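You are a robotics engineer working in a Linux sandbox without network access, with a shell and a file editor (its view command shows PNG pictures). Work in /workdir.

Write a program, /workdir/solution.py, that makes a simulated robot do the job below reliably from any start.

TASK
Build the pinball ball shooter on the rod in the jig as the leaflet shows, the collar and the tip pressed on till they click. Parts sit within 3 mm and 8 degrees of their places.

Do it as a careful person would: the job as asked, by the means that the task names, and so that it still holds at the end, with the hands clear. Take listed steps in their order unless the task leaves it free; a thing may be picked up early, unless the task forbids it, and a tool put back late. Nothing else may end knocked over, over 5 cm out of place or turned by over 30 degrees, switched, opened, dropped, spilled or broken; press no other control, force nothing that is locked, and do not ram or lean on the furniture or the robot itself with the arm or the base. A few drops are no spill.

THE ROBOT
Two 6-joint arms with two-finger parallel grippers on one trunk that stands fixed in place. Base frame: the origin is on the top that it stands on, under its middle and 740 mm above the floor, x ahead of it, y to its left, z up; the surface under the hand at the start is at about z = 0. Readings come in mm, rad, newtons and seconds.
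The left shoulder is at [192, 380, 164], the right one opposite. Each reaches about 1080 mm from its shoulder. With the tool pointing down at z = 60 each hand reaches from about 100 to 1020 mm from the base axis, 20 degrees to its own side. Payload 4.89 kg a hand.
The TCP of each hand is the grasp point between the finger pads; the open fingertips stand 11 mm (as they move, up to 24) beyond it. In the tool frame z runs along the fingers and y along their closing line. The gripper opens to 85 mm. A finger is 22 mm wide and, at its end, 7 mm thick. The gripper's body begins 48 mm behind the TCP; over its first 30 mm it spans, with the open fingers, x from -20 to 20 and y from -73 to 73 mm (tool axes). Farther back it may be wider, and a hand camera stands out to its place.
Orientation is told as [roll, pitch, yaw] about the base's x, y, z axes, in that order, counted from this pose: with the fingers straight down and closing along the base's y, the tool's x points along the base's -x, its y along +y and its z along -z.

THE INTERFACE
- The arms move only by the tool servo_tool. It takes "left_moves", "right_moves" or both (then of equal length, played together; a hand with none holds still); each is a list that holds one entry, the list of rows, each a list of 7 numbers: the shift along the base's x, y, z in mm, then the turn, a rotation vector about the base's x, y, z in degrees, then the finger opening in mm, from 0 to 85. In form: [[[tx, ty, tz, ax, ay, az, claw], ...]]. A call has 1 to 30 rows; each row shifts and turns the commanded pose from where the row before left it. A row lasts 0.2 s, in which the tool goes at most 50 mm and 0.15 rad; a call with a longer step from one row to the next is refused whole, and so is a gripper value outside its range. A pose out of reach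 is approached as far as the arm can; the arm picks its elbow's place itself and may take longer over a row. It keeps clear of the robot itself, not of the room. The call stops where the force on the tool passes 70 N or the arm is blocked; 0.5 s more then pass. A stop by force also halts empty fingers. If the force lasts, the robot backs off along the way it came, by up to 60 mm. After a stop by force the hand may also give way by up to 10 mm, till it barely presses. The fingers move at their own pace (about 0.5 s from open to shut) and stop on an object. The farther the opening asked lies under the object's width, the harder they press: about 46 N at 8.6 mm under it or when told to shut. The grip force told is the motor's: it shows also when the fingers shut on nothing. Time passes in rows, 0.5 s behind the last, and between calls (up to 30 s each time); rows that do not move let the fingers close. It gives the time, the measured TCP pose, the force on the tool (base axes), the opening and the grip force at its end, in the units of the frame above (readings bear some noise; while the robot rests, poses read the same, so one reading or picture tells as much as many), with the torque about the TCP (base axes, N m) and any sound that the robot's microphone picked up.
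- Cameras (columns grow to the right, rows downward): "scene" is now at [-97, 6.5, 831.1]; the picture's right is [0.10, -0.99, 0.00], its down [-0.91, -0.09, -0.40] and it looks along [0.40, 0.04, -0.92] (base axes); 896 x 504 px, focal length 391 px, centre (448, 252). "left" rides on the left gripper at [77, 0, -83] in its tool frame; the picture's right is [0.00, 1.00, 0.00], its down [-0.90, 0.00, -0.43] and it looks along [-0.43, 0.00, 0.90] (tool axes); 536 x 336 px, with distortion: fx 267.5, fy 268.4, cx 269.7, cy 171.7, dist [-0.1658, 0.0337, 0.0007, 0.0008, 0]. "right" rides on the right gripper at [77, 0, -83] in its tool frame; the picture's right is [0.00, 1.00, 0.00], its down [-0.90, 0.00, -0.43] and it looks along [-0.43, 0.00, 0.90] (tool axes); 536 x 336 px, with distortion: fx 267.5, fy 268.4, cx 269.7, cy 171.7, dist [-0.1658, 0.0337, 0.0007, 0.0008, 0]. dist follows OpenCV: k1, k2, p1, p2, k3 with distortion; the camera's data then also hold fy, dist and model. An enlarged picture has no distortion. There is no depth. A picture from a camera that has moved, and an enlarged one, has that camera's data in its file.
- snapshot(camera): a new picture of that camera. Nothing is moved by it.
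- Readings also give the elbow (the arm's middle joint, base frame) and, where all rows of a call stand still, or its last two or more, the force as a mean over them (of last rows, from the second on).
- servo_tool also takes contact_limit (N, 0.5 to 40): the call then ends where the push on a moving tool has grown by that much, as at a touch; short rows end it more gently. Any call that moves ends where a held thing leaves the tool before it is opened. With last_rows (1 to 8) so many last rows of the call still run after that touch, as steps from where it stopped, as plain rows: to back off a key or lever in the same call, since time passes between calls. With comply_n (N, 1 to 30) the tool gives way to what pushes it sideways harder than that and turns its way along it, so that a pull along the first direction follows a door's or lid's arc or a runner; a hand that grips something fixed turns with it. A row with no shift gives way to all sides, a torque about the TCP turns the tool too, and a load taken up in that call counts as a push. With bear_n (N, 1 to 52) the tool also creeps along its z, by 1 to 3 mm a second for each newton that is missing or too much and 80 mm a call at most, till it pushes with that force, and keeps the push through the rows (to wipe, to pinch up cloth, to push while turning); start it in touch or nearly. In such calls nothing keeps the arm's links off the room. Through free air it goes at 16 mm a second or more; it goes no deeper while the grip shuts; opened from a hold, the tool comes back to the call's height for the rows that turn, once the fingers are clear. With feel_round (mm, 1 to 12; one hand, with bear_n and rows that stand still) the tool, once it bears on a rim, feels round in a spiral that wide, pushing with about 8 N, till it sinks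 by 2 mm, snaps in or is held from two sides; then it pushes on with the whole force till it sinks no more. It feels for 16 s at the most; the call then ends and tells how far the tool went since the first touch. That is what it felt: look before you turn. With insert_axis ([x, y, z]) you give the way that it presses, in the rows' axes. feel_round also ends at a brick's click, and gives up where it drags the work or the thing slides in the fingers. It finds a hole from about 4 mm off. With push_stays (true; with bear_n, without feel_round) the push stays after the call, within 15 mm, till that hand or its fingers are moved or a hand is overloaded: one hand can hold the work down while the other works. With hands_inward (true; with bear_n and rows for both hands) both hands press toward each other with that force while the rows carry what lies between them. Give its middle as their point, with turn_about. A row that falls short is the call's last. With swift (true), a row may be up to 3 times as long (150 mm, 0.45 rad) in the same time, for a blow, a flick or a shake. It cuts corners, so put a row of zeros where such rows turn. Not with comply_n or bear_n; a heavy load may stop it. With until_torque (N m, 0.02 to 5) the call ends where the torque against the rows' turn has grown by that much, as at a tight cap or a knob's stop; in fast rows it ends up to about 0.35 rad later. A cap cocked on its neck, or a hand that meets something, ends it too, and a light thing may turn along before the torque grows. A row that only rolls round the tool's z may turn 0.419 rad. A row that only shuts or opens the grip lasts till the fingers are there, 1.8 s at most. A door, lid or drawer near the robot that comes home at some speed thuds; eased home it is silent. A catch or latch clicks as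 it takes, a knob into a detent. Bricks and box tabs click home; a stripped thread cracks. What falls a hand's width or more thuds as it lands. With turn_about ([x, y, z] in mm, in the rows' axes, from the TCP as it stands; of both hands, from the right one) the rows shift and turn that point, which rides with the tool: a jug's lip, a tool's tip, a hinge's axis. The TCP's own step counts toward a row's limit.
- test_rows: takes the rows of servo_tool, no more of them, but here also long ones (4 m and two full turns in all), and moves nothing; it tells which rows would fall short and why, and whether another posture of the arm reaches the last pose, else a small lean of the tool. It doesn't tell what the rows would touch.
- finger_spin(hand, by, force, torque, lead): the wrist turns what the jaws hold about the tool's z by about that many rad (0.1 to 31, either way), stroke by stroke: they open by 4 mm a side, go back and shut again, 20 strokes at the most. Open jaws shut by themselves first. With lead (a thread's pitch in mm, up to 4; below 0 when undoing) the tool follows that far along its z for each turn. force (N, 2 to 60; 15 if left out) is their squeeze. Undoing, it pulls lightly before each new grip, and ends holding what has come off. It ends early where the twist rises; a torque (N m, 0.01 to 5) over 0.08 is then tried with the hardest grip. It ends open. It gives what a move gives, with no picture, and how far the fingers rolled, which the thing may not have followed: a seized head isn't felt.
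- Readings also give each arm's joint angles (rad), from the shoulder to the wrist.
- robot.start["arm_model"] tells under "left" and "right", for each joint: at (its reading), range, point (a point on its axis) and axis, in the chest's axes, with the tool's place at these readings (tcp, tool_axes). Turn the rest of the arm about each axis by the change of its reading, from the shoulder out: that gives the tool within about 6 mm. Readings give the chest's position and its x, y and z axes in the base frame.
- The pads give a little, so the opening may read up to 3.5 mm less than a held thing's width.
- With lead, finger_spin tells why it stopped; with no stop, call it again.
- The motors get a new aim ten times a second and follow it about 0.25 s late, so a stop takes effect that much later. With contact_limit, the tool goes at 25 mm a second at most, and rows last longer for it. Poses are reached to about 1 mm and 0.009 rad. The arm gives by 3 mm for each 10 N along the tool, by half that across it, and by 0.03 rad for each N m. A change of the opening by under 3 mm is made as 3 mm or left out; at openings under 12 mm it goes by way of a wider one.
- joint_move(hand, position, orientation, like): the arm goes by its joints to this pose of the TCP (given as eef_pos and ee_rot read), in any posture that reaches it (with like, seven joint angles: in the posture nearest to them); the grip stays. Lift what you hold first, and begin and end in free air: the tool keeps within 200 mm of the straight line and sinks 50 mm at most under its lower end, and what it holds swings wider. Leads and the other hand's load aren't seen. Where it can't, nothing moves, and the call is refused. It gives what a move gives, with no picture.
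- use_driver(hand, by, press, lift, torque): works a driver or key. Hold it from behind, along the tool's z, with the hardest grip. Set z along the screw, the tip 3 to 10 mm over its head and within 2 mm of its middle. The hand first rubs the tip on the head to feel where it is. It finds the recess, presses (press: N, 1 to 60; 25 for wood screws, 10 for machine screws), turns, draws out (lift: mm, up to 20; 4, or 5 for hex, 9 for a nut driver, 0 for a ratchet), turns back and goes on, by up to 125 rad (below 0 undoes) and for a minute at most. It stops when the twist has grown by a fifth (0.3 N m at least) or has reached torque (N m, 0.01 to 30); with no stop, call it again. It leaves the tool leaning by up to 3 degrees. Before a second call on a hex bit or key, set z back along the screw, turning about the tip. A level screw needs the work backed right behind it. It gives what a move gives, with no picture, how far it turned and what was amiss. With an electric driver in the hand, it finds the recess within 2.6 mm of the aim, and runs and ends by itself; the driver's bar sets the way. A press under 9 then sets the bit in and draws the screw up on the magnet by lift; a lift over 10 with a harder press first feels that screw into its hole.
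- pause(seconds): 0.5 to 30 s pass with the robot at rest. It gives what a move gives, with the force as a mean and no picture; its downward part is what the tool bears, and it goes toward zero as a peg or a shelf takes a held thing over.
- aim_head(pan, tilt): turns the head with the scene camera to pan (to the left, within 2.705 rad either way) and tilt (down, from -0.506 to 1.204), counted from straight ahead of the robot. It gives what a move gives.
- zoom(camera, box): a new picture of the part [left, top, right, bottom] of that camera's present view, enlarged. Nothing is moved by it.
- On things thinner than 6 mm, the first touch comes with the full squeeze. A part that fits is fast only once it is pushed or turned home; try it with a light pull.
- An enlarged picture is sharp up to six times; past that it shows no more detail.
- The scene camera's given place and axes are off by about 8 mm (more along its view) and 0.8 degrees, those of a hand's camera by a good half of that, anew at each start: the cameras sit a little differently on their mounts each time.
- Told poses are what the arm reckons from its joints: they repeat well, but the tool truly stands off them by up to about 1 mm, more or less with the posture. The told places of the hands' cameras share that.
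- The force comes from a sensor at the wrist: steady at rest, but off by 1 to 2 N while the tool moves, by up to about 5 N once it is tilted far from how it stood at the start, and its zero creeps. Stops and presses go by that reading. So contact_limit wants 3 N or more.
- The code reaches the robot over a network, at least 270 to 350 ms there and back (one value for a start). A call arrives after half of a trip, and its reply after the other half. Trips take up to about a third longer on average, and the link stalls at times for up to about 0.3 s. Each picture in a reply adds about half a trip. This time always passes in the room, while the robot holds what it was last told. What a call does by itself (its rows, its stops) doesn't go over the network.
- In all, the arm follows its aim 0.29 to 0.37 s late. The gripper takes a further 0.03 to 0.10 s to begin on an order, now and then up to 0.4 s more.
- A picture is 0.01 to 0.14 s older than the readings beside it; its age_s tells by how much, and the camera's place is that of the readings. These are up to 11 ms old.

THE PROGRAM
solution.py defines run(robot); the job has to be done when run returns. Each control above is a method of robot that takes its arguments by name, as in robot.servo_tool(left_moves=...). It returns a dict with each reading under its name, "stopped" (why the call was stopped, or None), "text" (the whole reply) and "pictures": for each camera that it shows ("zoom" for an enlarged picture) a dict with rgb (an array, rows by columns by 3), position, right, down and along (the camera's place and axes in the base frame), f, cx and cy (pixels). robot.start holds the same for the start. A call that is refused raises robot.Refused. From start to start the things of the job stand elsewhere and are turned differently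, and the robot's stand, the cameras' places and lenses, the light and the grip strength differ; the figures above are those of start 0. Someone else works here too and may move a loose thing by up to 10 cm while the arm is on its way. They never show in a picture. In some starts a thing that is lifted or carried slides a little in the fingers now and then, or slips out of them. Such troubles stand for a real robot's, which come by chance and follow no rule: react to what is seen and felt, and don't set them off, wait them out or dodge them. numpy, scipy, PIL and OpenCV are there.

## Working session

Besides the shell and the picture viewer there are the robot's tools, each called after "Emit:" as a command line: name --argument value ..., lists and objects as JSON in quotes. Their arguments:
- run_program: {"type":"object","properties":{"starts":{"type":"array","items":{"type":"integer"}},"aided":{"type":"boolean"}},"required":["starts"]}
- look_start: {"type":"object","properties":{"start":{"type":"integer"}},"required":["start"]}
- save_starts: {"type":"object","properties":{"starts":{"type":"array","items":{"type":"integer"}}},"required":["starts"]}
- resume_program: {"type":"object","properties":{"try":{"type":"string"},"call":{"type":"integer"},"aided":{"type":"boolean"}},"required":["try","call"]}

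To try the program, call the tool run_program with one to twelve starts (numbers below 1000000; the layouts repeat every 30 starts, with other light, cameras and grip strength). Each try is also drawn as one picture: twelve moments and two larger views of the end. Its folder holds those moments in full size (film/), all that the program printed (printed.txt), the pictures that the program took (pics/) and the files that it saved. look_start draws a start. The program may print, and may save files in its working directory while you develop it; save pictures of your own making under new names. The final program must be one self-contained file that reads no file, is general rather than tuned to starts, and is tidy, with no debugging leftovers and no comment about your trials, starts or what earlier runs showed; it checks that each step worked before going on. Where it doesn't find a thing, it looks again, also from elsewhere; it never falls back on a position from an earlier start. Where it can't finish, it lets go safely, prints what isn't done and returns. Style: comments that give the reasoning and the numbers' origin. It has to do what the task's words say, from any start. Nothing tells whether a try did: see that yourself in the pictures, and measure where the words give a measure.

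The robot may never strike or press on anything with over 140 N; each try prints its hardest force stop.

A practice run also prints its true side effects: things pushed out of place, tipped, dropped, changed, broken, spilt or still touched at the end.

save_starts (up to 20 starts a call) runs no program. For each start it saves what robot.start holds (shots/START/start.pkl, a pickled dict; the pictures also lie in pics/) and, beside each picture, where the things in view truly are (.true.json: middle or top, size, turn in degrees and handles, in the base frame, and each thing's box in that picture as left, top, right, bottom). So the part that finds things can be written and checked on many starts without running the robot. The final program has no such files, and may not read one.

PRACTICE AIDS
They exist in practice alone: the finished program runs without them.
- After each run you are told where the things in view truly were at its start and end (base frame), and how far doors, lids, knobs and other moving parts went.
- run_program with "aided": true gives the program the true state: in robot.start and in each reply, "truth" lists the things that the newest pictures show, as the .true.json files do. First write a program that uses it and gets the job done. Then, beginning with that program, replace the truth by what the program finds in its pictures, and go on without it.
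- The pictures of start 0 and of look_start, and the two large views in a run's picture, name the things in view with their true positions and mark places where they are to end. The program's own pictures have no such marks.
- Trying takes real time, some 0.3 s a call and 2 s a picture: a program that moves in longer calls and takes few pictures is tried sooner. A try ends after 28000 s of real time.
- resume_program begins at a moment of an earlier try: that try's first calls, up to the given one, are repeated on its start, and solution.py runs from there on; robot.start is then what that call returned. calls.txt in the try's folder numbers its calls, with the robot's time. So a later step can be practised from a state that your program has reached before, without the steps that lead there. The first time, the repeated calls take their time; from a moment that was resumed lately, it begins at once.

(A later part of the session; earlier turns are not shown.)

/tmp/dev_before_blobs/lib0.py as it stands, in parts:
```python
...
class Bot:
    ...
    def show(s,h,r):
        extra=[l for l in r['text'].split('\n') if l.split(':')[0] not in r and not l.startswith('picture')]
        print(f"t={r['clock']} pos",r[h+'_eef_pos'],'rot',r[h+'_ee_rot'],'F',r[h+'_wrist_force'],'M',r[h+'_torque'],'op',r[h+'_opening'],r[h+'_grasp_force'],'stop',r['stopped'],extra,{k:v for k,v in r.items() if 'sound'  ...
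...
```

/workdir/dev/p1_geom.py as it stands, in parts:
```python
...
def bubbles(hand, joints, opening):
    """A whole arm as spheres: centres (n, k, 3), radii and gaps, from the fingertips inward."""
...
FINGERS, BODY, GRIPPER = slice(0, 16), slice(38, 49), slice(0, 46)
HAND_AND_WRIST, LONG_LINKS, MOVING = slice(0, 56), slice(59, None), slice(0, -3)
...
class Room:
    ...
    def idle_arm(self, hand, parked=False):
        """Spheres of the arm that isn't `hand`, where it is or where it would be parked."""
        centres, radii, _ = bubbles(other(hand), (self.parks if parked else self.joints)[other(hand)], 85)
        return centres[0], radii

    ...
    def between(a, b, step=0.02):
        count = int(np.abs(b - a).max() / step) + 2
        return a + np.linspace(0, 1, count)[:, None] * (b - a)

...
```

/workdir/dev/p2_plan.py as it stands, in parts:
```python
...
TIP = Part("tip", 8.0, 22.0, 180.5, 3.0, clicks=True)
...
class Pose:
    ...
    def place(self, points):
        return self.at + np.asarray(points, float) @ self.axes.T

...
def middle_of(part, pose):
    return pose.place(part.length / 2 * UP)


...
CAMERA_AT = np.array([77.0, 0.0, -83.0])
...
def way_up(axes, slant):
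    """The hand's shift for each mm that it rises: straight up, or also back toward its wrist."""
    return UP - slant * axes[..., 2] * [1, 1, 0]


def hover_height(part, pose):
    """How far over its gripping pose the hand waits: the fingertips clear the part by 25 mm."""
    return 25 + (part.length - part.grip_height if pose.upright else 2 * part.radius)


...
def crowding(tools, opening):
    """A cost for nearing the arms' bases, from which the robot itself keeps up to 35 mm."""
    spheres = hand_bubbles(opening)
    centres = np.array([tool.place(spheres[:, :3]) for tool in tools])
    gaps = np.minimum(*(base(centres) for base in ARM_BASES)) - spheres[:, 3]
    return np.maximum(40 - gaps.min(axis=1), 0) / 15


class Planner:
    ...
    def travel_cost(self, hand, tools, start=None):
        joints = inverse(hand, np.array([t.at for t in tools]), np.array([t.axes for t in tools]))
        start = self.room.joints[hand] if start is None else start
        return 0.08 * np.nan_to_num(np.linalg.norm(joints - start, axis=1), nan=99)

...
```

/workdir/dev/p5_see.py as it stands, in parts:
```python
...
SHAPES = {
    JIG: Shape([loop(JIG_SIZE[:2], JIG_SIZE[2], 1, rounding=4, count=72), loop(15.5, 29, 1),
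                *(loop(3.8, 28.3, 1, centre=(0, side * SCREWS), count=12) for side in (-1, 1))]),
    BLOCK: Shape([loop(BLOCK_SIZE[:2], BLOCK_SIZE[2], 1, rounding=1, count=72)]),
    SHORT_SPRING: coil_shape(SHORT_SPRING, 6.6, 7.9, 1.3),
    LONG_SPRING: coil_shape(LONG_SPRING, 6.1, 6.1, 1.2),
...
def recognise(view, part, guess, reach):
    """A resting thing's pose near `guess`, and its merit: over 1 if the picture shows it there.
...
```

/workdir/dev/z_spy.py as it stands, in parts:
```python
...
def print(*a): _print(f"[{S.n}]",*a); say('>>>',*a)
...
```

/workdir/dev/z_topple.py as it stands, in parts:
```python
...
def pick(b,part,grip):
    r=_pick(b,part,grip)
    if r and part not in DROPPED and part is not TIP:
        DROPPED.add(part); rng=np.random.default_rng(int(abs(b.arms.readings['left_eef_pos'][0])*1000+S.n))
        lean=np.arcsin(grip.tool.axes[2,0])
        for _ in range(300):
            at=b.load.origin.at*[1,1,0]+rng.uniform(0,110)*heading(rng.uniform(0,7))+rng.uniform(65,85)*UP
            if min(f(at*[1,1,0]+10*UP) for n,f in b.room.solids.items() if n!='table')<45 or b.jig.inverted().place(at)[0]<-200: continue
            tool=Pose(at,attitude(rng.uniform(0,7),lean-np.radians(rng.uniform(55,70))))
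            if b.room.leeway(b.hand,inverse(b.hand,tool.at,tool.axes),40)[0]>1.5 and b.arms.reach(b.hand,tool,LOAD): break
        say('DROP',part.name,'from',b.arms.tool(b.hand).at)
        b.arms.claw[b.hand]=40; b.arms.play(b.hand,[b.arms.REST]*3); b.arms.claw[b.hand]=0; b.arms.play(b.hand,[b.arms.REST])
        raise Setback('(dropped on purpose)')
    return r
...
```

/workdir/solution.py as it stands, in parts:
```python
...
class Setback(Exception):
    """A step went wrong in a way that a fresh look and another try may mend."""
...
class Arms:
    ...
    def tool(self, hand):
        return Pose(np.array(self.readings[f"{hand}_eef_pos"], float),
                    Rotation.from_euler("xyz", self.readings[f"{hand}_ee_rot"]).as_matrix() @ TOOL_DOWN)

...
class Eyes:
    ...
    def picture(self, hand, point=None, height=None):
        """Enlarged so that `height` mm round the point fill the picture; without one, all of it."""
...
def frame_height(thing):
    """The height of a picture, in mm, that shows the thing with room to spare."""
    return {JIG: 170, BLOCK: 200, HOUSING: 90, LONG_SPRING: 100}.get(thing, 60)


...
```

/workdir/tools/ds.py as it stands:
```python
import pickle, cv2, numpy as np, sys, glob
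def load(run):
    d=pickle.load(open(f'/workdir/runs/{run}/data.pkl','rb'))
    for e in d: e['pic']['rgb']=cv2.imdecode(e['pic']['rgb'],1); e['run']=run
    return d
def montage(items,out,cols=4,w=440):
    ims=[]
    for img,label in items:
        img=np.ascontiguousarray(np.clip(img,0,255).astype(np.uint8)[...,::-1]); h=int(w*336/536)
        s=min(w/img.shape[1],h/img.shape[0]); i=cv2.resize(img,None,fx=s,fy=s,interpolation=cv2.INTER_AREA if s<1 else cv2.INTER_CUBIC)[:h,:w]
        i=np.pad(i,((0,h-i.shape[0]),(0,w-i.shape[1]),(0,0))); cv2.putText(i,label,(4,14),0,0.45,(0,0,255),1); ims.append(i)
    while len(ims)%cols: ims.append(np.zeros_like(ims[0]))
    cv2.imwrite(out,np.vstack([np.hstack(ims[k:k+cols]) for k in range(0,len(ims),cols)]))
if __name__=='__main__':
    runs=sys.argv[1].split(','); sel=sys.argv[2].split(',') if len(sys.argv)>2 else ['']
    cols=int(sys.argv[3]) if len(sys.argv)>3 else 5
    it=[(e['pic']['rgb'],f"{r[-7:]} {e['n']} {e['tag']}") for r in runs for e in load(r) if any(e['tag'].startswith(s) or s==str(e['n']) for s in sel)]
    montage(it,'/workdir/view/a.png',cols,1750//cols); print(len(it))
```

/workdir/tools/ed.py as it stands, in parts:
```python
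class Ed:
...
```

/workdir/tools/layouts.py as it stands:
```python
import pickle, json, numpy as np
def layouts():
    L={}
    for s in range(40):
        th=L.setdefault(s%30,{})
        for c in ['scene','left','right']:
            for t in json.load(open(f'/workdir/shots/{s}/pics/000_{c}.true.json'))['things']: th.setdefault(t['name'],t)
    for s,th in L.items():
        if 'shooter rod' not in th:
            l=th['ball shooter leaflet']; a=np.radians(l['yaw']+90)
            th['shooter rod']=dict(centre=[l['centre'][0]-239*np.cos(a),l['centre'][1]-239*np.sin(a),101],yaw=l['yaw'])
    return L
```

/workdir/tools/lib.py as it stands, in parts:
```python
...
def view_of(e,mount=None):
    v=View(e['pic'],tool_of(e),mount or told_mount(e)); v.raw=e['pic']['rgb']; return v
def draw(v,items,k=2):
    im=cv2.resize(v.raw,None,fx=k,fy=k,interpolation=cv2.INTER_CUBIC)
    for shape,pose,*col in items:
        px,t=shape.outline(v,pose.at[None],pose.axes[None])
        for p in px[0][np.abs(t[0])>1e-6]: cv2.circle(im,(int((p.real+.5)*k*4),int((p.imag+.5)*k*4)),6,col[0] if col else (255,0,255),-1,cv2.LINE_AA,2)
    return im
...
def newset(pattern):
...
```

```bash
cd /workdir && for r in 020_start3 020_start9; do echo == $r; grep -E 'DROP|truth|PLAN|surveyed|>>>|on rod|left the tool|picked|pick |feel|real' runs/$r/log.txt | sed -E 's/np.float64//g; s/To fit the //; s/a move was stopped: stopped in//; s/; the commanded.*//' | grep -vE '^\S+ \S+ +(!|feel 7|picked)' | cut -c1-135; done
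```

```text
== 020_start3
[64 86s] surveyed ['block', 'long spring', 'tip', 'collar', 'housing', 'short spring'] tiles 2
[64 86s]    truth {'centre': [34.0, 275.0, 10.0], 'tilt': 0, 'foot_top_z': [0.0, 19.0]}
[64 86s] PLAN short spring [ 34.9 273.1   0. ] upright ('right', 32, 18.0, 34.0, 0.0, (1.1), None)
[68 93s]   pick short spring | 0.66  err [ 1.2 -1.4 -0.5] 
[74 107s] DROP short spring from [ 64.7 257.4  80.3]
[90 147s]   on rod short spring 0.09 None
[127 186s] surveyed ['block', 'housing', 'long spring', 'collar', 'tip', 'short spring'] tiles 3
[127 186s]    truth {'centre': [74.0, 270.0, 10.0], 'tilt': 0, 'foot_top_z': [0.0, 19.0]}
[127 186s] PLAN short spring [ 75.8 271.1   0. ] upright ('right', 40, 18.0, 34.0, 0.0, (0.5), None)
[131 192s]   pick short spring | 0.71  err [ 0.7 -0.7 -0.5] 
[143 220s]   feel 127 [0. 0.] at [   0.2   -0.6 -127.8] F [-0.3  1.5  0.2]
[149 228s]   on rod short spring 0.53 ('-2.0', 'err [ 0.1 -0.5 -2.5]', '-0.0')
[149 228s] PLAN housing [ 40.3 -99.4   0. ] upright ('right', 40, 18.5, 34.5, 0.0, (0.6), None)
[154 241s]   pick housing | 0.74  err [ 1.2 -0.3 -0.5] dyaw -1 
[160 255s] DROP housing from [  42.6 -110.    79.4]
[175 289s]   on rod housing 0.04 None
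[200 317s] surveyed ['block', 'long spring', 'collar', 'tip', 'housing'] tiles 4
[200 317s]    truth {'centre': [-39.0, -83.0, 23.0], 'tilt': 0, 'foot_top_z': [0.0, 45.0]}
[200 317s] PLAN housing [-38.  -82.2   0. ] upright ('right', 32, 18.5, 34.5, 0.0, (1.1), None)
[205 333s]   pick housing | 0.73  err [ 0.9 -0.1 -0.5] dyaw -0 
[211 346s] >>> housing:  row 3 (right hand): the held thing left the tool
[225 380s]   on rod housing 0.04 None
[248 405s] surveyed ['block', 'long spring', 'collar', 'tip', 'housing'] tiles 5
[248 405s]    truth {'centre': [-74.0, -31.0, 23.0], 'tilt': 0, 'foot_top_z': [0.0, 45.0]}
[248 405s] PLAN housing [-73.  -30.6   0. ] upright ('left', 48, 18.5, 28.5, 1.5, (3.6), None)
[263 440s]   pick housing | 0.71  err [-0.  -0.  -0.5] dyaw -1 
[275 472s]   feel 145 [0. 0.] at [  -0.3    0.1 -144.7] F [-0.1 -1.3 -0.4]
[281 480s]   on rod housing 0.39 ('0.2', 'err [ 0.6 -0.5 -0.3] dyaw -1', '4.4')
[284 482s]   on rod housing 0.40 ('-0.2', 'err [ 0.6 -0.5 -0.7] dyaw -1', '5.1')
[297 508s]   on rod housing 0.40 ('0.2', 'err [ 0.7 -0.5 -0.3] dyaw 1', '1.6')
[297 508s] PLAN long spring [247.8 286.5  10. ] upright ('left', 40, 14.0, 30.0, 0.0, (0.2), None)
[301 516s]   pick long spring | 0.94  err [-1.   0.1 -0.5] 
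[307 528s] >>> long spring:  row 14 (left hand): the held thing left the tool
[319 555s]   on rod long spring 0.01 None
[345 583s] surveyed ['block', 'collar', 'tip', 'long spring'] tiles 6
[345 583s]    truth {'centre': [324.0, 301.0, 7.0], 'tilt': 90, 'foot_top_z': [-2.0, 17.0]}
[345 583s] PLAN long spring [356.8 292.8   7. ] lying ('left', 0, 14.0, 30.0, 0.0, (0.7), None)
[349 591s]   pick long spring - 0.59  err [0.6 0.2 0. ] dyaw -90 
[364 625s]   feel 100 [0. 0.] at [  0.6   0.7 -97.4] F [ 0.8 -0.5  1.2]
[370 633s]   on rod long spring 0.48 ('0.4', 'err [ 0.4 -0.  -0.1]', '-0.0')
[370 633s] PLAN collar [201.4 371.9   0. ] upright ('left', 40, 18.0, 34.0, 0.0, (0.2), None)
[374 638s]   pick collar | 0.96  err [-0.2 -0.1 -0. ] 
[381 654s] DROP collar from [231.9 381.8  70. ]
[395 683s]   on rod collar 0.01 None
[416 704s] surveyed ['block', 'tip', 'collar'] tiles 7
[416 704s]    truth {'centre': [205.0, 399.0, 5.0], 'tilt': 0, 'foot_top_z': [0.0, 10.0]}
[416 704s] PLAN collar [205.1 399.1   0. ] upright ('left', 40, 18.0, 34.0, 0.0, (0.2), None)
[420 709s]   pick collar | 0.96  err [-0.5  0.1 -0. ] 
[426 720s] >>> collar:  row 10 (left hand): the held thing left the tool
[438 746s]   on rod collar 0.03 None
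[461 768s] surveyed ['block', 'tip', 'collar'] tiles 8
[461 768s]    truth {'centre': [393.0, 308.0, 5.0], 'tilt': 0, 'foot_top_z': [0.0, 10.0]}
[461 768s] PLAN collar [393.2 306.8   0. ] upright ('left', 40, 18.0, 34.0, 0.0, (0.2), None)
[465 774s]   pick collar | 0.96  err [-0.3  0.2 -0. ] 
[477 799s]   feel 32 [0. 0.] at [ -0.2   0.  -29.2] F [-0.9 -0.4  1.4]
[483 806s]   on rod collar 0.67 ('0.2', 'err [-0.3 -0.2 -0.8]', '-0.0')
[501 837s]   on rod housing 0.47 ('0.6', 'err [0.3 0.2 0.1] dyaw 0', '0.8')
[501 837s] PLAN tip [ 64.4 -22.5   8. ] lying ('left', 24, 16.0, 32.0, 0.0, (1.6), array([  -8.8, -156. ,    8. ]))
[505 846s]   pick tip - 0.24 NO err [ 6.2  4.4 -0. ] dyaw 2 BADCOLOUR both 0.24 0.22 groove 0.03 0.02
[505 846s] >>> tip: it is no longer where it was seen; trying again.
[532 880s] surveyed ['block', 'tip'] tiles 9
[532 880s]    truth {'centre': [67.0, -33.0, 8.0], 'tilt': 90, 'foot_top_z': [0.0, 16.0]}
[532 880s] PLAN tip [ 63.  -21.7   8. ] lying ('left', 36, 16.0, 32.0, 0.0, (3.3), array([  -0.4, -157.1,    8. ]))
[536 890s]   pick tip - 0.88  err [-0.4  0.7  0. ] dyaw -0  both 0.88 0.63 groove 0.11 -0.02
[545 909s] PLAN tip [  -0.4 -157.1    8. ] lying ('left', -24, 16.0, 32.0, 0.0, (0.5), None)
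[550 920s]   pick tip - 0.71  err [-0.4  0.3 -0. ] dyaw -90  both 0.71 0.43 groove 0.05 -0.01
[563 948s]   feel 16 [0. 0.] at [ 0.3  0.  -9.2] F [-0.4 -0.8  1.3]
[569 954s]   on rod tip 0.60 ('4.1', 'err [ 0.6  0.8 -0.4] tilt 1', '-0.0')
[584 984s] >>> The shooter is built.
[584 984s] real 1425 cpu 66
== 020_start9
[64 87s] surveyed ['block', 'housing', 'short spring', 'collar', 'long spring', 'tip'] tiles 2
[64 87s]    truth {'centre': [304.0, 214.0, 10.0], 'tilt': 0, 'foot_top_z': [0.0, 19.0]}
[64 87s] PLAN short spring [303.9 215.9   0. ] upright ('right', 40, 18.0, 34.0, 0.0, (0.3), None)
[68 95s]   pick short spring | 0.74  err [ 0.2  0.7 -0.5] 
[74 110s] DROP short spring from [260.4 201.6  69.5]
[90 149s]   on rod short spring 0.09 None
[125 186s] surveyed ['block', 'housing', 'long spring', 'collar', 'tip', 'short spring'] tiles 3
[125 186s]    truth {'centre': [212.0, 213.0, 9.0], 'tilt': 90, 'foot_top_z': [-3.0, 21.0]}
[125 186s] PLAN short spring [220.9 207.8   9. ] lying ('right', -24, 18.0, 34.0, 0.0, (0.5), None)
[129 192s]   pick short spring - 0.57  err [-0.2 -0.3 -0. ] dyaw 90 
[142 226s]   feel 154 [0. 0.] at [  -0.2   -0.4 -154.8] F [ 1.7 -0.2  0.5]
[148 235s]   on rod short spring 0.54 ('-0.5', 'err [ 0.4  0.2 -1. ]', '-0.0')
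[148 235s] PLAN housing [ 47.2 165.9   0. ] upright ('right', 40, 18.5, 34.5, 0.0, (0.2), None)
[152 241s]   pick housing | 0.54  err [-0.2  0.4 -0.5] dyaw 0 
[158 255s] DROP housing from [ 30.6 201.4  67.3]
[174 294s]   on rod housing 0.09 None
[207 339s] surveyed ['block', 'long spring', 'collar', 'tip', 'housing'] tiles 4
[207 339s]    truth {'centre': [72.0, 157.0, 23.0], 'tilt': 0, 'foot_top_z': [0.0, 45.0]}
[207 339s] PLAN housing [ 72.7 156.7   0. ] upright ('right', 40, 18.5, 34.5, 0.0, (0.2), None)
[211 345s]   pick housing | 0.57  err [-0.4  0.9 -0.5] dyaw -0 
[223 377s]   feel 145 [0. 0.] at [  -0.2   -0.2 -145.1] F [ 1.2 -1.4  2.5]
[229 388s]   on rod housing 0.39 ('-1.4', 'err [-0.5  0.8 -1.9] dyaw 0', '0.2')
[232 391s]   on rod housing 0.39 ('-1.4', 'err [-0.5  0.8 -1.9] dyaw 1', '0.6')
[232 391s] PLAN long spring [190.7 298.2  10. ] upright ('right', 40, 14.0, 30.0, 0.0, (0.1), None)
[236 397s]   pick long spring | 0.89  err [-0.6  0.9 -0.5] 
[242 411s] DROP long spring from [275.7 332.2  69.4]
[257 448s]   on rod long spring -0.12 None
[279 477s] surveyed ['block', 'collar', 'tip', 'long spring'] tiles 5
[279 477s]    truth {'centre': [285.0, 327.0, 7.0], 'tilt': 90, 'foot_top_z': [-1.0, 15.0]}
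[279 477s] PLAN long spring [261.4 324.2   7. ] lying ('right', -12, 14.0, 30.0, 0.0, (0.4), None)
[283 482s]   pick long spring - 0.46  err [3.8 1.2 0. ] dyaw -89 
[283 482s] PLAN long spring [322.1 331.9   7. ] lying ('right', -12, 14.0, 30.0, 0.0, (0.4), None)
[286 484s]   pick long spring - 0.46  err [3.1 0.4 0. ] dyaw -91 
[298 513s]   feel 100 [0. 0.] at [   0.4   -0.1 -100.7] F [2.  0.2 0.7]
[304 521s]   on rod long spring 0.44 ('-0.7', 'err [-0.6 -0.1 -1.2]', '-0.0')
[304 521s] PLAN collar [239.5 400.1   0. ] upright ('right', 32, 18.0, 34.0, 0.0, (0.5), None)
[308 526s]   pick collar | 0.94  err [-0.5  1.2 -0. ] 
[314 542s] DROP collar from [214.1 400.5  77.2]
[330 582s]   on rod collar 0.12 None
[350 605s] surveyed ['block', 'tip', 'collar'] tiles 6
[350 605s]    truth {'centre': [201.0, 424.0, 5.0], 'tilt': 0, 'foot_top_z': [0.0, 10.0]}
[350 605s] PLAN collar [201.2 426.1   0. ] upright ('right', 40, 18.0, 34.0, 0.0, (0.3), None)
[354 612s]   pick collar | 0.07 NO err [-83.2  46.5   0. ] BADCOLOUR
[354 612s] >>> collar: it is no longer where it was seen; trying again.
[368 650s]   on rod collar 0.11 None
[387 672s] surveyed ['block', 'tip', 'collar'] tiles 7
[387 672s]    truth {'centre': [285.0, 382.0, 5.0], 'tilt': 0, 'foot_top_z': [0.0, 10.0]}
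[387 672s] PLAN collar [285.2 384.4   0. ] upright ('right', 32, 18.0, 34.0, 0.0, (0.7), None)
[391 680s]   pick collar | 0.90  err [-1.3  0.9 -0. ] 
[395 687s] >>> collar:  row 4 (right hand): the held thing left the tool
[412 730s]   on rod collar 0.08 None
[431 754s] surveyed ['block', 'tip', 'collar'] tiles 8
[431 754s]    truth {'centre': [285.0, 382.0, 5.0], 'tilt': 0, 'foot_top_z': [0.0, 10.0]}
[431 754s] PLAN collar [284.8 378.9   0. ] upright ('right', 24, 18.0, 34.0, 0.0, (0.7), None)
[435 759s]   pick collar | 0.87  err [-0.7 -3.  -0. ] 
[447 784s]   feel 32 [0. 0.] at [ -0.4  -0.  -30.8] F [0.8 0.  0.7]
[453 792s]   on rod collar 0.58 ('0.7', 'err [ 0.4 -0.7 -0.3] tilt 180', '-0.0')
[471 822s]   on rod housing 0.43 ('1.0', 'err [-0.2  0.5  0.5] dyaw 0', '0.2')
[471 822s] PLAN tip [   9.1 -180.3    8. ] lying ('right', -12, 16.0, 32.0, 0.0, (0.7), None)
[475 832s]   pick tip - 0.72  err [-0.5 -0.2  0. ] dyaw 1  both 0.72 0.43 groove 0.00 -0.00
[487 860s]   feel 16 [0. 0.] at [ -0.2   0.1 -11.7] F [2.3 0.3 0.8]
[493 867s]   on rod tip 0.61 ('3.8', 'err [-0.5 -0.3 -0.7] tilt 1', '-0.0')
[508 896s] >>> The shooter is built.
[508 896s] real 1315 cpu 65
```

```bash
cd /workdir && grep -E 'confirm tip|pick tip' runs/020_start3/log.txt | cut -c1-140; grep -E 'blob' runs/020_start3/log.txt | head -16 | cut -c1-110; python - <<'E'
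exec(open('/workdir/tools/lib.py').read())
it=[]
for e in newset('020_start3'):
    if e['tag'] in('confirm tip','pick tip'):
        v=view_of(e,e['mount']); P=e['poses'].get('lead') or e['poses']['planned']; f,m=recognise(v,TIP,P,6)
        it.append((draw(v,[(SHAPES[TIP],f)],1),f"{e['n']} {e['tag']} {m:.2f}"))
montage(it[:10],'/workdir/view/a.png',5,350)
E
```

```text
[54 74s]   confirm tip - 0.81  err [-0.  -1.6  0. ] dyaw -0  both 0.81 0.65 groove 0.08 -0.01
[105 167s]   confirm tip - 0.75  err [0.2 0.2 0. ] dyaw 2  both 0.75 0.57 groove 0.16 -0.01
[187 302s]   confirm tip - 0.74  err [0.3 0.2 0. ] dyaw 3  both 0.74 0.56 groove 0.14 -0.00
[237 393s]   confirm tip - 0.72  err [ 0.4 -0.   0. ] dyaw 3  both 0.72 0.57 groove 0.14 -0.00
[328 567s]   confirm tip - 0.60  err [-0.3  0.3  0. ] dyaw -0  both 0.60 0.49 groove 0.31 -0.01
[401 693s]   confirm tip - 0.67  err [-0.2  0.4  0. ] dyaw 0  both 0.67 0.38 groove 0.34 -0.01
[444 756s]   confirm tip - 0.65  err [ 0.3 -0.1  0. ] dyaw 0  both 0.65 0.55 groove 0.30 -0.02
[505 846s]   pick tip - 0.24 NO err [ 6.2  4.4 -0. ] dyaw 2 BADCOLOUR both 0.24 0.22 groove 0.03 0.02
[532 880s]   confirm tip - 0.72  err [-1.2  0.7  0. ] dyaw -0  both 0.72 0.52 groove 0.33 -0.09
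[536 890s]   pick tip - 0.88  err [-0.4  0.7  0. ] dyaw -0  both 0.88 0.63 groove 0.11 -0.02
[550 920s]   pick tip - 0.71  err [-0.4  0.3 -0. ] dyaw -90  both 0.71 0.43 groove 0.05 -0.01
[32 52s]    blob [ 67. -41.   8.] ['tip-1.64', 'short|0.99']
[33 52s]    blob [203. 364.   8.] ['colla|1.58']
[34 52s]    blob [  27. -114.    8.] ['housi|1.47', 'tip-0.96']
[35 52s]    blob [257. 283.  18.] ['long |1.66']
[36 52s]    blob [  58. -108.    8.] ['housi|1.47']
[37 52s]    blob [257. 310.  18.] ['long |1.69', 'short|1.19']
[38 52s]    blob [ 36. 277.   8.] ['long |1.39', 'short|1.32']
[39 52s]    blob [109.  75.  36.] []
[40 52s]    blob [288. 289.   8.] ['long |1.62']
[41 52s]    blob [92. 50. 36.] []
[42 52s]    blob [148. 121.  36.] []
[43 52s]    blob [133. 448.   8.] []
[44 52s]    blob [228. 239.  18.] []
[45 52s]    blob [177. 110.   8.] []
[46 52s]    blob [ 75. 107.   8.] []
[47 52s]    blob [205. 164.   8.] []
```

View /workdir/view/a.png

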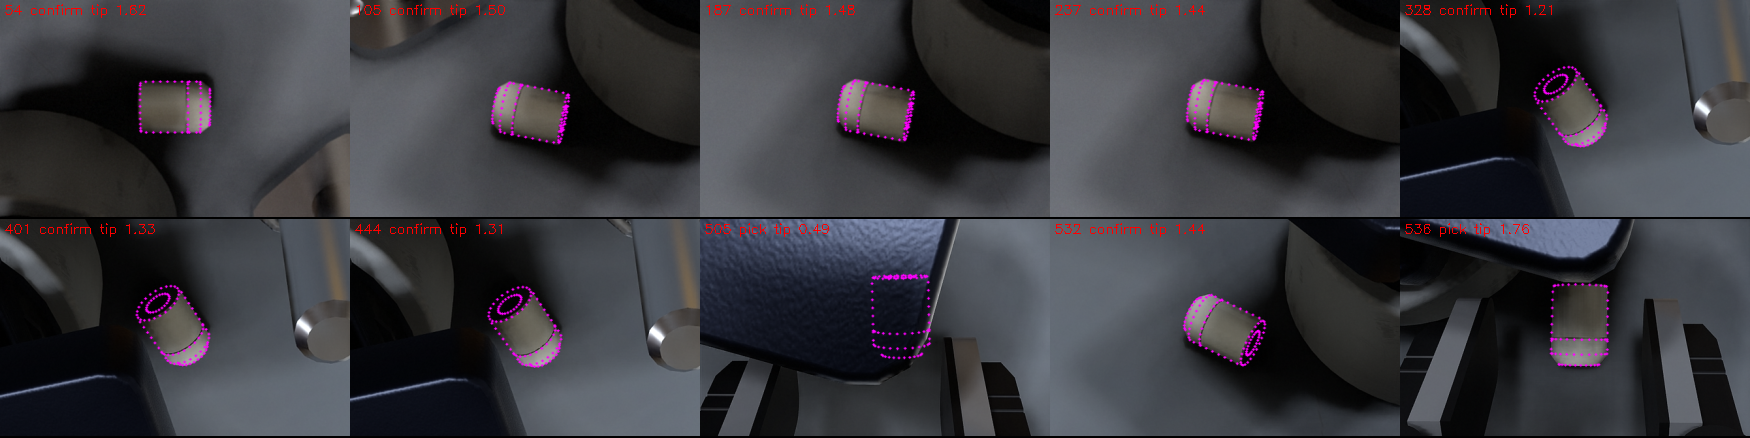

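```bash
cd /workdir && cat > /tmp/e.py <<'E'
import sys; sys.path.insert(0,'/workdir/tools')
from ed import Ed
with Ed('p1_geom.py') as r:
    r.between('''    def in_sight(''','''    @staticmethod''','''    def unhidden(self, eyes, points, ignore=()):
        """Whether the straight lines from points to eyes pass all solids."""
        eyes, points = np.broadcast_arrays(np.atleast_2d(eyes), np.atleast_2d(points))
        samples = points[:, None] + np.linspace(0, 1, 36)[:, None] ** 1.5 * (eyes - points)[:, None]
        return np.all([solid(samples).min(axis=1) > 1 for name, solid in self.solids.items()
                       if name not in ("table", "block", "pegs", *ignore) and not name.startswith("unseen")], axis=0)

    def in_sight(self, hand, joints, eyes, points, ignore=()):
        """Whether they also pass the idle arm, and the fingers and long links of the arm that
        looks (`joints`: one posture, or one for each line)."""
        eyes, points = np.broadcast_arrays(np.atleast_2d(eyes), np.atleast_2d(points))
        rays = (eyes - points)[:, None]
        own, radii, _ = bubbles(hand, joints, 85)
        idle = self.idle_arm(hand)[0]
        clear = self.unhidden(eyes, points, ignore)
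        for centres, sizes in ((own[:, FINGERS], radii[FINGERS] + 5), (own[:, LONG_LINKS], radii[LONG_LINKS]),
                               (idle[BODY.start:], radii[BODY.start:])):
            offsets = centres - points[:, None]
            shares = np.clip(np.sum(offsets * rays, axis=2) / np.sum(rays**2, axis=2), 0, 1)
            clear &= np.all(np.linalg.norm(offsets - shares[..., None] * rays, axis=2) > sizes, axis=1)
        return clear

''')
with Ed('p2_plan.py') as r:
    r('''    def down_the_rod(''','''    def blind(self, part, pose, tools, slant):
        """For which of the tool poses the camera wouldn't see the part while the hand waits over it."""
        eyes = [tool.place(CAMERA_AT) + hover_height(part, pose) * way_up(tool.axes, slant) for tool in tools]
        return ~self.room.unhidden(eyes, middle_of(part, pose), (part.name,))

    def down_the_rod(''')
    r('''                costs = (self.travel_cost(hand, tools) + 0.4 * (3 - leeway) + 0.5 * tightness + crowding(tools, opening)
                         + 0.8 * (hand != self.hand) + 4 * np.maximum(0.5 - unlike, 0))''','''                costs = (self.travel_cost(hand, tools) + 0.8 * (hand != self.hand) + 4 * np.maximum(0.5 - unlike, 0)
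                         + 0.4 * (3 - leeway) + 0.5 * tightness + crowding(tools, opening)
                         + 2 * self.blind(part, pose, tools, slant))''')
with Ed('p7_job.py') as r:
    r('''        view = self.eyes.picture(hand, middle_of(part, planned), frame_height(part))
        pose, merit = recognise(view, part, planned, 6)
        if merit < 1:
            raise Setback("it is no longer where it was seen")
''','''        pose = planned
        if not self.planner.blind(part, planned, [grip.tool], grip.slant)[0]:
            view = self.eyes.picture(hand, middle_of(part, planned), frame_height(part))
            pose, merit = recognise(view, part, planned, 6)
            if merit < 1:
                raise Setback("it is no longer where it was seen")
''')
    r("from just over the part shows whether it is still there, and corrects the aim.","from just over the part, unless it is hidden from there, shows whether it is still in its\n        place, and corrects the aim.")
E
python /tmp/e.py; sed -i 's/rng.uniform(55,70)/rng.uniform(70,100)/' dev/z_topple.py; ./build.sh dev/z_spy.py dev/z_topple.py; OMP_NUM_THREADS=1 python tools/t_plan.py 0 3 9 29 | cut -c1-200
cat > tools/names.py <<'E'
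import ast,builtins,sys,re
src=open('/workdir/solution.py').read(); t=ast.parse(src)
defs={n.id for n in ast.walk(t) if isinstance(n,ast.Name) and isinstance(n.ctx,ast.Store)}|{n.name for n in ast.walk(t) if isinstance(n,(ast.FunctionDef,ast.ClassDef))}|{n.arg for n in ast.walk(t) if isinstance(n,ast.arg)}|{(a.asname or a.name) for n in ast.walk(t) if isinstance(n,(ast.Import,ast.ImportFrom)) for a in n.names}|{n.name for n in ast.walk(t) if isinstance(n,ast.ExceptHandler)}
used={n.id for n in ast.walk(t) if isinstance(n,ast.Name) and isinstance(n.ctx,ast.Load)}; attrs={n.attr for n in ast.walk(t) if isinstance(n,ast.Attribute)}
print('undefined',used-defs-set(dir(builtins))); print('unused',defs-used-attrs)
print('long',[i+1 for i,l in enumerate(src.split('\n')) if len(l)>120])
E
./build.sh; python tools/names.py; ./build.sh dev/z_spy.py dev/z_topple.py
```

```text
1827 solution.py
 0 | sho r 32 o16 c0.8 f35 | hou r 40 o16 c0.3 f0 | lon r 40 o16 c0.2 f0 | col r 32 o16 c0.6 f0 | tip r 0 o16 c1.2 MOVE w22 94 2s
 3 | sho l 40 o16 c1.2 f37 | hou l 40 o16 c0.4 f0 | lon l 40 o16 c0.3 f0 | col l 40 o16 c0.4 f0 | tip l 36 o16 c2.2 MOVE w16 150 3s
 9 | sho r 40 o16 c0.2 f37 | hou r 40 o16 c0.2 f0 NOROUTE | lon r 40 o16 c0.2 f0 | col r 32 o16 c0.5 f0 | tip r -12 o16 c0.8 f0 4s
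29 | sho l 40 o16 c1.2 f37 | hou l 40 o16 c0.5 f0 | lon l 40 o16 c0.3 f0 | col l 40 o16 c0.4 f0 3s
1730 solution.py
undefined set()
unused {None, '__matmul__', 'run', '__post_init__', '_'}
long [1372, 1416]
1827 solution.py
```

Emit:
run_program --starts '[28,29,5,0,12,21,7,24]' --aided true

```text
start 28: the program ran to its end; ended at 305 s after 183 calls; force stops 0; side effects: none; picture: runs/021_start28/film.png
truly, at the start (base frame, mm): short barrel spring middle [413.0, 335.0, 10.0], turned 97.0 degrees; shooter housing middle [31.0, 159.0, 23.0], turned -139.0 degrees; long shooter spring middle [299.0, 338.0, 44.0], turned -123.0 degrees; brass shooter collar middle [119.0, 313.0, 5.0], turned 134.0 degrees; white shooter tip middle [105.0, 176.0, 8.0], turned -170.0 degrees; ball shooter leaflet middle [366.0, 7.0, 133.0], turned -123.0 degrees; scrap tray middle [454.0, 547.0, 13.0], turned -123.0 degrees; brass post nut middle [644.0, 725.0, 63.0], turned -123.0 degrees; playfield leaflet middle [768.0, 580.0, 133.0], turned -123.0 degrees; shooter rod middle [166.0, 138.0, 101.0], turned -123.0 degrees; spring peg block middle [271.0, 297.0, 10.0], turned -123.0 degrees
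truly, at the end (base frame, mm): short barrel spring middle [309.0, 354.0, 19.0], turned -152.0 degrees; shooter housing middle [31.0, 159.0, 23.0], turned -139.0 degrees; long shooter spring middle [299.0, 338.0, 44.0], turned -123.0 degrees; brass shooter collar middle [119.0, 313.0, 5.0], turned 134.0 degrees; white shooter tip middle [105.0, 176.0, 8.0], turned -170.0 degrees
[181] Can't fit the short spring: neither hand can get at it.
[183] Not done: fit the short spring, fit the housing, set the housing straight, fit the long spring, fit the collar, press the collar on, keep the housing straight, fit the tip, press the tip on.

start 29: the program ran to its end; ended at 921 s after 491 calls; force stops 0; side effects: none; picture: runs/021_start29/film.png
truly, at the start (base frame, mm): short barrel spring middle [58.0, 297.0, 10.0], turned 139.0 degrees; shooter housing middle [60.0, -145.0, 23.0], turned 155.0 degrees; long shooter spring middle [278.0, 300.0, 44.0], turned -97.0 degrees; brass shooter collar middle [160.0, 313.0, 5.0], turned -45.0 degrees; ball shooter leaflet middle [316.0, -43.0, 133.0], turned -123.0 degrees; brass post nut middle [594.0, 675.0, 63.0], turned -123.0 degrees; new cover middle [621.0, 814.0, 16.0], turned -123.0 degrees; scrap tray middle [404.0, 497.0, 13.0], turned -123.0 degrees; cover rest middle [619.0, 823.0, 7.0], turned -123.0 degrees; spring peg block middle [272.0, 250.0, 10.0], turned -97.0 degrees
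truly, at the end (base frame, mm): shooter housing middle [117.0, 88.0, 74.0], turned 57.0 degrees; long shooter spring middle [116.0, 88.0, 130.0], turned -109.0 degrees; brass shooter collar middle [117.0, 88.0, 169.0], turned 162.0 degrees; white shooter tip middle [117.0, 88.0, 192.0], turned 45.0 degrees
[491] The shooter is built.

start 5: the program ran to its end; ended at 1108 s after 656 calls; force stops 0; side effects: none; picture: runs/021_start5/film.png
truly, at the start (base frame, mm): short barrel spring middle [462.0, -359.0, 10.0], turned -103.0 degrees; shooter housing middle [220.0, -794.0, 23.0], turned -45.0 degrees; long shooter spring middle [331.0, -431.0, 44.0], turned -102.0 degrees; brass shooter collar middle [317.0, -504.0, 15.0], turned 33.0 degrees; white shooter tip middle [314.0, -676.0, 8.0], turned -151.0 degrees; playfield leaflet middle [486.0, 104.0, 133.0], turned -78.0 degrees; brass post nut middle [296.0, 119.0, 63.0], turned -78.0 degrees; scrap tray middle [288.0, -140.0, 13.0], turned -78.0 degrees; shooter rod middle [374.0, -633.0, 101.0], turned -78.0 degrees; new cover middle [218.0, 237.0, 16.0], turned -78.0 degrees; cover rest middle [209.0, 242.0, 7.0], turned -78.0 degrees
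truly, at the end (base frame, mm): short barrel spring middle [374.0, -633.0, 42.0], turned 101.0 degrees; shooter housing middle [374.0, -634.0, 74.0], turned -77.0 degrees; long shooter spring middle [374.0, -633.0, 130.0], turned 49.0 degrees; brass shooter collar middle [374.0, -633.0, 169.0], turned 80.0 degrees; white shooter tip middle [374.0, -633.0, 192.0], turned 67.0 degrees
[78] To fit the short spring: it is no longer where it was seen; trying again.
[243] To fit the housing: a move was stopped: stopped in row 7 (right hand): the held thing left the tool; the commanded pose is now the measured one; trying again.
[291] To fit the housing: a move was stopped: stopped in row 5 (right hand): the held thing left the tool; the commanded pose is now the measured one; trying again.
[335] To fit the housing: a move was stopped: stopped in row 5 (right hand): the held thing left the tool; the commanded pose is now the measured one; trying again.
[382] To fit the housing: a move was stopped: stopped in row 5 (right hand): the held thing left the tool; the commanded pose is now the measured one; trying again.
[656] The shooter is built.

start 0: the program ran to its end; ended at 1189 s after 660 calls; force stops 0; side effects: none; picture: runs/021_start0/film.png
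truly, at the start (base frame, mm): short barrel spring middle [235.0, 381.0, 10.0], turned -39.0 degrees; shooter housing middle [221.0, -133.0, 23.0], turned -95.0 degrees; long shooter spring middle [107.0, 254.0, 44.0], turned -69.0 degrees; brass shooter collar middle [189.0, 359.0, 5.0], turned 2.0 degrees; white shooter tip middle [202.0, -6.0, 8.0], turned 146.0 degrees; ball shooter leaflet middle [466.0, 122.0, 133.0], turned -78.0 degrees; playfield leaflet middle [345.0, 812.0, 133.0], turned -78.0 degrees; brass post nut middle [154.0, 827.0, 63.0], turned -78.0 degrees; shooter rod middle [232.0, 74.0, 101.0], turned -78.0 degrees; scrap tray middle [146.0, 567.0, 13.0], turned -78.0 degrees; new cover middle [76.0, 944.0, 16.0], turned -78.0 degrees; cover rest middle [68.0, 949.0, 7.0], turned -78.0 degrees
truly, at the end (base frame, mm): short barrel spring middle [232.0, 74.0, 42.0], turned 131.0 degrees; shooter housing middle [232.0, 74.0, 74.0], turned -78.0 degrees; long shooter spring middle [232.0, 74.0, 130.0], turned 102.0 degrees; brass shooter collar middle [232.0, 74.0, 169.0], turned 53.0 degrees; white shooter tip middle [232.0, 74.0, 192.0], turned -91.0 degrees
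[182] To fit the housing: a move was stopped: stopped in row 5 (right hand): the held thing left the tool; the commanded pose is now the measured one; trying again.
[304] To fit the housing: the fingers didn't get down beside it; trying again.
[360] To fit the housing: the fingers didn't get down beside it; trying again.
[660] The shooter is built.

start 12: the program ran to its end; ended at 740 s after 453 calls; force stops 0; side effects: none; picture: runs/021_start12/film.png
truly, at the start (base frame, mm): short barrel spring middle [323.0, 395.0, 10.0], turned -54.0 degrees; shooter housing middle [256.0, -199.0, 23.0], turned -28.0 degrees; long shooter spring middle [236.0, 359.0, 44.0], turned -101.0 degrees; brass shooter collar middle [87.0, 34.0, 5.0], turned 152.0 degrees; white shooter tip middle [147.0, -11.0, 8.0], turned 53.0 degrees; ball shooter leaflet middle [466.0, 122.0, 133.0], turned -78.0 degrees; shooter rod middle [232.0, 74.0, 101.0], turned -78.0 degrees; playfield leaflet middle [345.0, 812.0, 133.0], turned -78.0 degrees
truly, at the end (base frame, mm): short barrel spring middle [233.0, 73.0, 42.0], turned 58.0 degrees; shooter housing middle [232.0, 74.0, 74.0], turned -78.0 degrees; long shooter spring middle [117.0, 313.0, 7.0], turned -64.0 degrees; brass shooter collar middle [87.0, 34.0, 5.0], turned 152.0 degrees; white shooter tip middle [147.0, -11.0, 8.0], turned 53.0 degrees
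[185] To fit the housing: it is no longer where it was seen; trying again.
[269] To fit the housing: the fingers didn't get down beside it; trying again.
[313] To fit the housing: a move was stopped: stopped in row 4 (left hand): the held thing left the tool; the commanded pose is now the measured one; trying again.
[450] Can't fit the long spring: neither hand can get at it.
[453] Not done: fit the long spring, fit the collar, press the collar on, keep the housing straight, fit the tip, press the tip on.

start 21: the program ran to its end; ended at 494 s after 338 calls; force stops 0; side effects: none; picture: runs/021_start21/film.png
truly, at the start (base frame, mm): short barrel spring middle [191.0, 405.0, 10.0], turned -87.0 degrees; shooter housing middle [200.0, -182.0, 23.0], turned -78.0 degrees; long shooter spring middle [268.0, 345.0, 44.0], turned -97.0 degrees; brass shooter collar middle [180.0, -9.0, 5.0], turned 30.0 degrees; white shooter tip middle [342.0, -202.0, 8.0], turned 152.0 degrees; ball shooter leaflet middle [487.0, -31.0, 133.0], turned -62.0 degrees; spring peg block middle [262.0, 295.0, 10.0], turned -97.0 degrees
truly, at the end (base frame, mm): short barrel spring middle [132.0, 481.0, 9.0], turned 171.0 degrees; shooter housing middle [200.0, -182.0, 23.0], turned -78.0 degrees; long shooter spring middle [268.0, 345.0, 44.0], turned -97.0 degrees; brass shooter collar middle [180.0, -9.0, 5.0], turned 30.0 degrees; white shooter tip middle [342.0, -202.0, 8.0], turned 152.0 degrees
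[152] To fit the short spring: it is no longer where it was seen; trying again.
[335] Can't fit the short spring: neither hand can get at it.
[338] Not done: fit the short spring, fit the housing, set the housing straight, fit the long spring, fit the collar, press the collar on, keep the housing straight, fit the tip, press the tip on.

start 7: the program ran to its end; ended at 977 s after 551 calls; force stops 0; side effects: none; picture: runs/021_start7/film.png
truly, at the start (base frame, mm): short barrel spring middle [157.0, 34.0, 10.0], turned -84.0 degrees; shooter housing middle [149.0, -226.0, 23.0], turned -140.0 degrees; long shooter spring middle [212.0, 310.0, 44.0], turned -96.0 degrees; brass shooter collar middle [360.0, 386.0, 5.0], turned -99.0 degrees; white shooter tip middle [263.0, -86.0, 8.0], turned 113.0 degrees; ball shooter leaflet middle [466.0, 122.0, 133.0], turned -78.0 degrees; shooter rod middle [232.0, 74.0, 101.0], turned -78.0 degrees
truly, at the end (base frame, mm): short barrel spring middle [232.0, 73.0, 42.0], turned 123.0 degrees; shooter housing middle [232.0, 74.0, 74.0], turned 100.0 degrees; long shooter spring middle [233.0, 74.0, 130.0], turned -110.0 degrees; brass shooter collar middle [233.0, 74.0, 169.0], turned 142.0 degrees; white shooter tip middle [233.0, 74.0, 192.0], turned -74.0 degrees
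[359] To fit the long spring: it isn't to be seen on the rod; trying again.
[551] The shooter is built.

start 24: the program ran to its end; ended at 221 s after 142 calls; force stops 0; side effects: none; picture: runs/021_start24/film.png
truly, at the start (base frame, mm): short barrel spring middle [306.0, 372.0, 10.0], turned -165.0 degrees; shooter housing middle [85.0, 170.0, 23.0], turned -26.0 degrees; long shooter spring middle [231.0, 338.0, 44.0], turned -154.0 degrees; brass shooter collar middle [118.0, 27.0, 5.0], turned 50.0 degrees; white shooter tip middle [30.0, -99.0, 8.0], turned -118.0 degrees; ball shooter leaflet middle [366.0, 7.0, 133.0], turned -123.0 degrees; scrap tray middle [454.0, 547.0, 13.0], turned -123.0 degrees; shooter rod middle [166.0, 138.0, 101.0], turned -123.0 degrees; spring peg block middle [186.0, 316.0, 10.0], turned -154.0 degrees; playfield leaflet middle [768.0, 580.0, 133.0], turned -123.0 degrees; brass post nut middle [644.0, 725.0, 63.0], turned -123.0 degrees
truly, at the end (base frame, mm): short barrel spring middle [289.0, 374.0, 9.0], turned 118.0 degrees; shooter housing middle [85.0, 170.0, 23.0], turned -26.0 degrees; long shooter spring middle [231.0, 338.0, 44.0], turned -154.0 degrees; brass shooter collar middle [118.0, 27.0, 5.0], turned 50.0 degrees; white shooter tip middle [30.0, -99.0, 8.0], turned -118.0 degrees; spring peg block middle [186.0, 316.0, 10.0], turned -154.0 degrees; scrap tray middle [454.0, 547.0, 13.0], turned -123.0 degrees; shooter rod middle [166.0, 138.0, 101.0], turned -123.0 degrees; ball shooter leaflet middle [366.0, 7.0, 133.0], turned -123.0 degrees
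[139] To fit the short spring: there is no way to the rod; trying again.
[139] To fit the short spring: there is no way to put it down; trying again.
[139] To fit the short spring: there is no way to put it down; trying again.
[139] To fit the short spring: there is no way to put it down; trying again.
[139] To fit the short spring: there is no way to put it down; trying again.
[139] To fit the short spring: there is no way to put it down; trying again.
[139] To fit the short spring: there is no way to put it down; trying again.
[139] To stand clear: there is no way to put it down; trying again.
[139] To stand clear: there is no way to put it down; trying again.
[139] To stand clear: there is no way to put it down; trying again.
[139] To stand clear: there is no way to put it down; trying again.
[139] To stand clear: there is no way to put it down; trying again.
[139] To stand clear: there is no way to put it down; trying again.
[139] To stand clear: there is no way to put it down; trying again.
[139] To stand clear: there is no way to put it down; trying again.
[142] To let go: there is no way to park the right arm; trying again.
[142] To let go: there is no way to park the right arm; trying again.
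[142] To let go: there is no way to park the right arm; trying again.
[142] To let go: there is no way to park the right arm; trying again.
[142] To let go: there is no way to park the right arm; trying again.
[142] To let go: there is no way to park the right arm; trying again.
[142] To let go: there is no way to park the right arm; trying again.
[142] To let go: there is no way to park the right arm; trying again.
[142] Not done: fit the short spring, fit the housing, set the housing straight, fit the long spring, fit the collar, press the collar on, keep the housing straight, fit the tip, press the tip on, stand clear.
```

```bash
cd /workdir && cat > tools/show.sh <<'E'
#!/bin/bash
# show.sh run from to
awk -v a=$2 -v b=$3 '{n=substr($1,2)+0; if(n>=a&&n<=b) print}' /workdir/runs/$1/log.txt | grep -vE "${4:-blob|confirm}" | sed -E 's/np.float64//g; s/To fit the //; s/a move was stopped: stopped in//; s/; the commanded.*//; s/ [0-9]+s\]/]/' | uniq | cut -c1-${5:-170}
E
chmod +x tools/show.sh; tools/show.sh 021_start24 125 140 | head -12; echo; tools/show.sh 021_start5 228 425 'blob|confirm|on rod|surveyed|>>>'; echo; tools/show.sh 021_start0 290 400 'blob|confirm|on rod|surveyed'; echo;  tools/show.sh 021_start7 335 385
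```

```text
[131] surveyed ['block', 'housing', 'long spring', 'collar', 'tip', 'short spring'] tiles 3
[131]    truth {'centre': [292.0, 371.0, 9.0], 'tilt': 90, 'foot_top_z': [0.0, 18.0]}
[131] PLAN short spring [282.6 364.6   9. ] lying ('right', -24, 18.0, 34.0, 0.0, (0.5), None)
[135]   pick short spring - 0.53  err [-0.4 -0.6 -0. ] dyaw 87 
[139]   picked (17.2, 17.2)
[139] >>> short spring: there is no way to the rod; trying again.
[139] >>> short spring: there is no way to put it down; trying again.
[139] >>> To stand clear: there is no way to put it down; trying again.

[233]    truth {'centre': [357.0, -803.0, 23.0], 'tilt': 0, 'foot_top_z': [0.0, 45.0]}
[233] PLAN housing [ 357.7 -804.1    0. ] upright ('right', 40, 18.5, 34.5, 0.0, (0.2), None)
[237]   pick housing | 0.69  err [ 0.5  0.  -0.5] dyaw -0 
[241]   picked (18.8, 18.8)
[243]   ! ['heard: thud', 'stopped in row 7 (right hand): the held thing left the tool
[281]    truth {'centre': [358.0, -802.0, 23.0], 'tilt': 0, 'foot_top_z': [0.0, 45.0]}
[281] PLAN housing [ 358.7 -803.5    0. ] upright ('right', 40, 18.5, 34.5, 0.0, (0.2), None)
[285]   pick housing | 0.68  err [ 0.3 -0.3 -0.5] dyaw 0 
[289]   picked (18.8, 18.8)
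[291]   ! ['heard: thud', 'stopped in row 5 (right hand): the held thing left the tool
[327]    truth {'centre': [363.0, -810.0, 23.0], 'tilt': 0, 'foot_top_z': [0.0, 45.0]}
[327] PLAN housing [ 363.6 -811.3    0. ] upright ('right', 40, 18.5, 34.5, 0.0, (0.2), None)
[331]   pick housing | 0.72  err [ 0.3 -0.3 -0.5] dyaw -0 
[335]   ! ['stopped in row 5 (right hand): the held thing left the tool
[374]    truth {'centre': [353.0, -815.0, 23.0], 'tilt': 0, 'foot_top_z': [0.0, 45.0]}
[374] PLAN housing [ 353.6 -815.9    0. ] upright ('right', 40, 18.5, 34.5, 0.0, (0.2), None)
[378]   pick housing | 0.67  err [ 0.8  0.2 -0.5] dyaw -1 
[382]   ! ['stopped in row 5 (right hand): the held thing left the tool
[421]    truth {'centre': [342.0, -788.0, 23.0], 'tilt': 0, 'foot_top_z': [0.0, 45.0]}
[421] PLAN housing [ 342.6 -788.4    0. ] upright ('right', 40, 18.5, 34.5, 0.0, (0.2), None)
[425]   pick housing | 0.67  err [ 0.3  0.5 -0.5] dyaw -0 

[298] adjust 9 jig [232.2  73.8] [232.0, 74.0, 101.0] mount [ 1.1 -1.6 -4.7] miss [0.2 0.2 0.1 0.3 0.4 0.2 0.3 0.1 0.2]
[302]   pick housing - 0.60  err [-0.8  0.5 -0.1] dyaw -0 tilt 115 
[304] >>> housing: the fingers didn't get down beside it; trying again.
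[353]    truth {'centre': [111.0, -101.0, 18.0], 'tilt': 115, 'foot_top_z': [-17.0, 53.0]}
[353] PLAN housing [ 96.6 -87.9  27.5] lying ('left', -36, 18.5, 34.5, 0.0, (2.0), None)
[358]   pick housing - 0.63  err [-0.2  0.9 -0.1] dyaw 1 tilt 115 
[360] >>> housing: the fingers didn't get down beside it; trying again.

[347]   feel 100 None at [  0.7  -1.  -32.5] F [-0.5 -0.7 -0.6]
[348]   ! ['heard: thud, thud']
[359]   on rod long spring -0.00 None
[359] >>> long spring: it isn't to be seen on the rod; trying again.
[370]   on rod long spring 0.02 None
```

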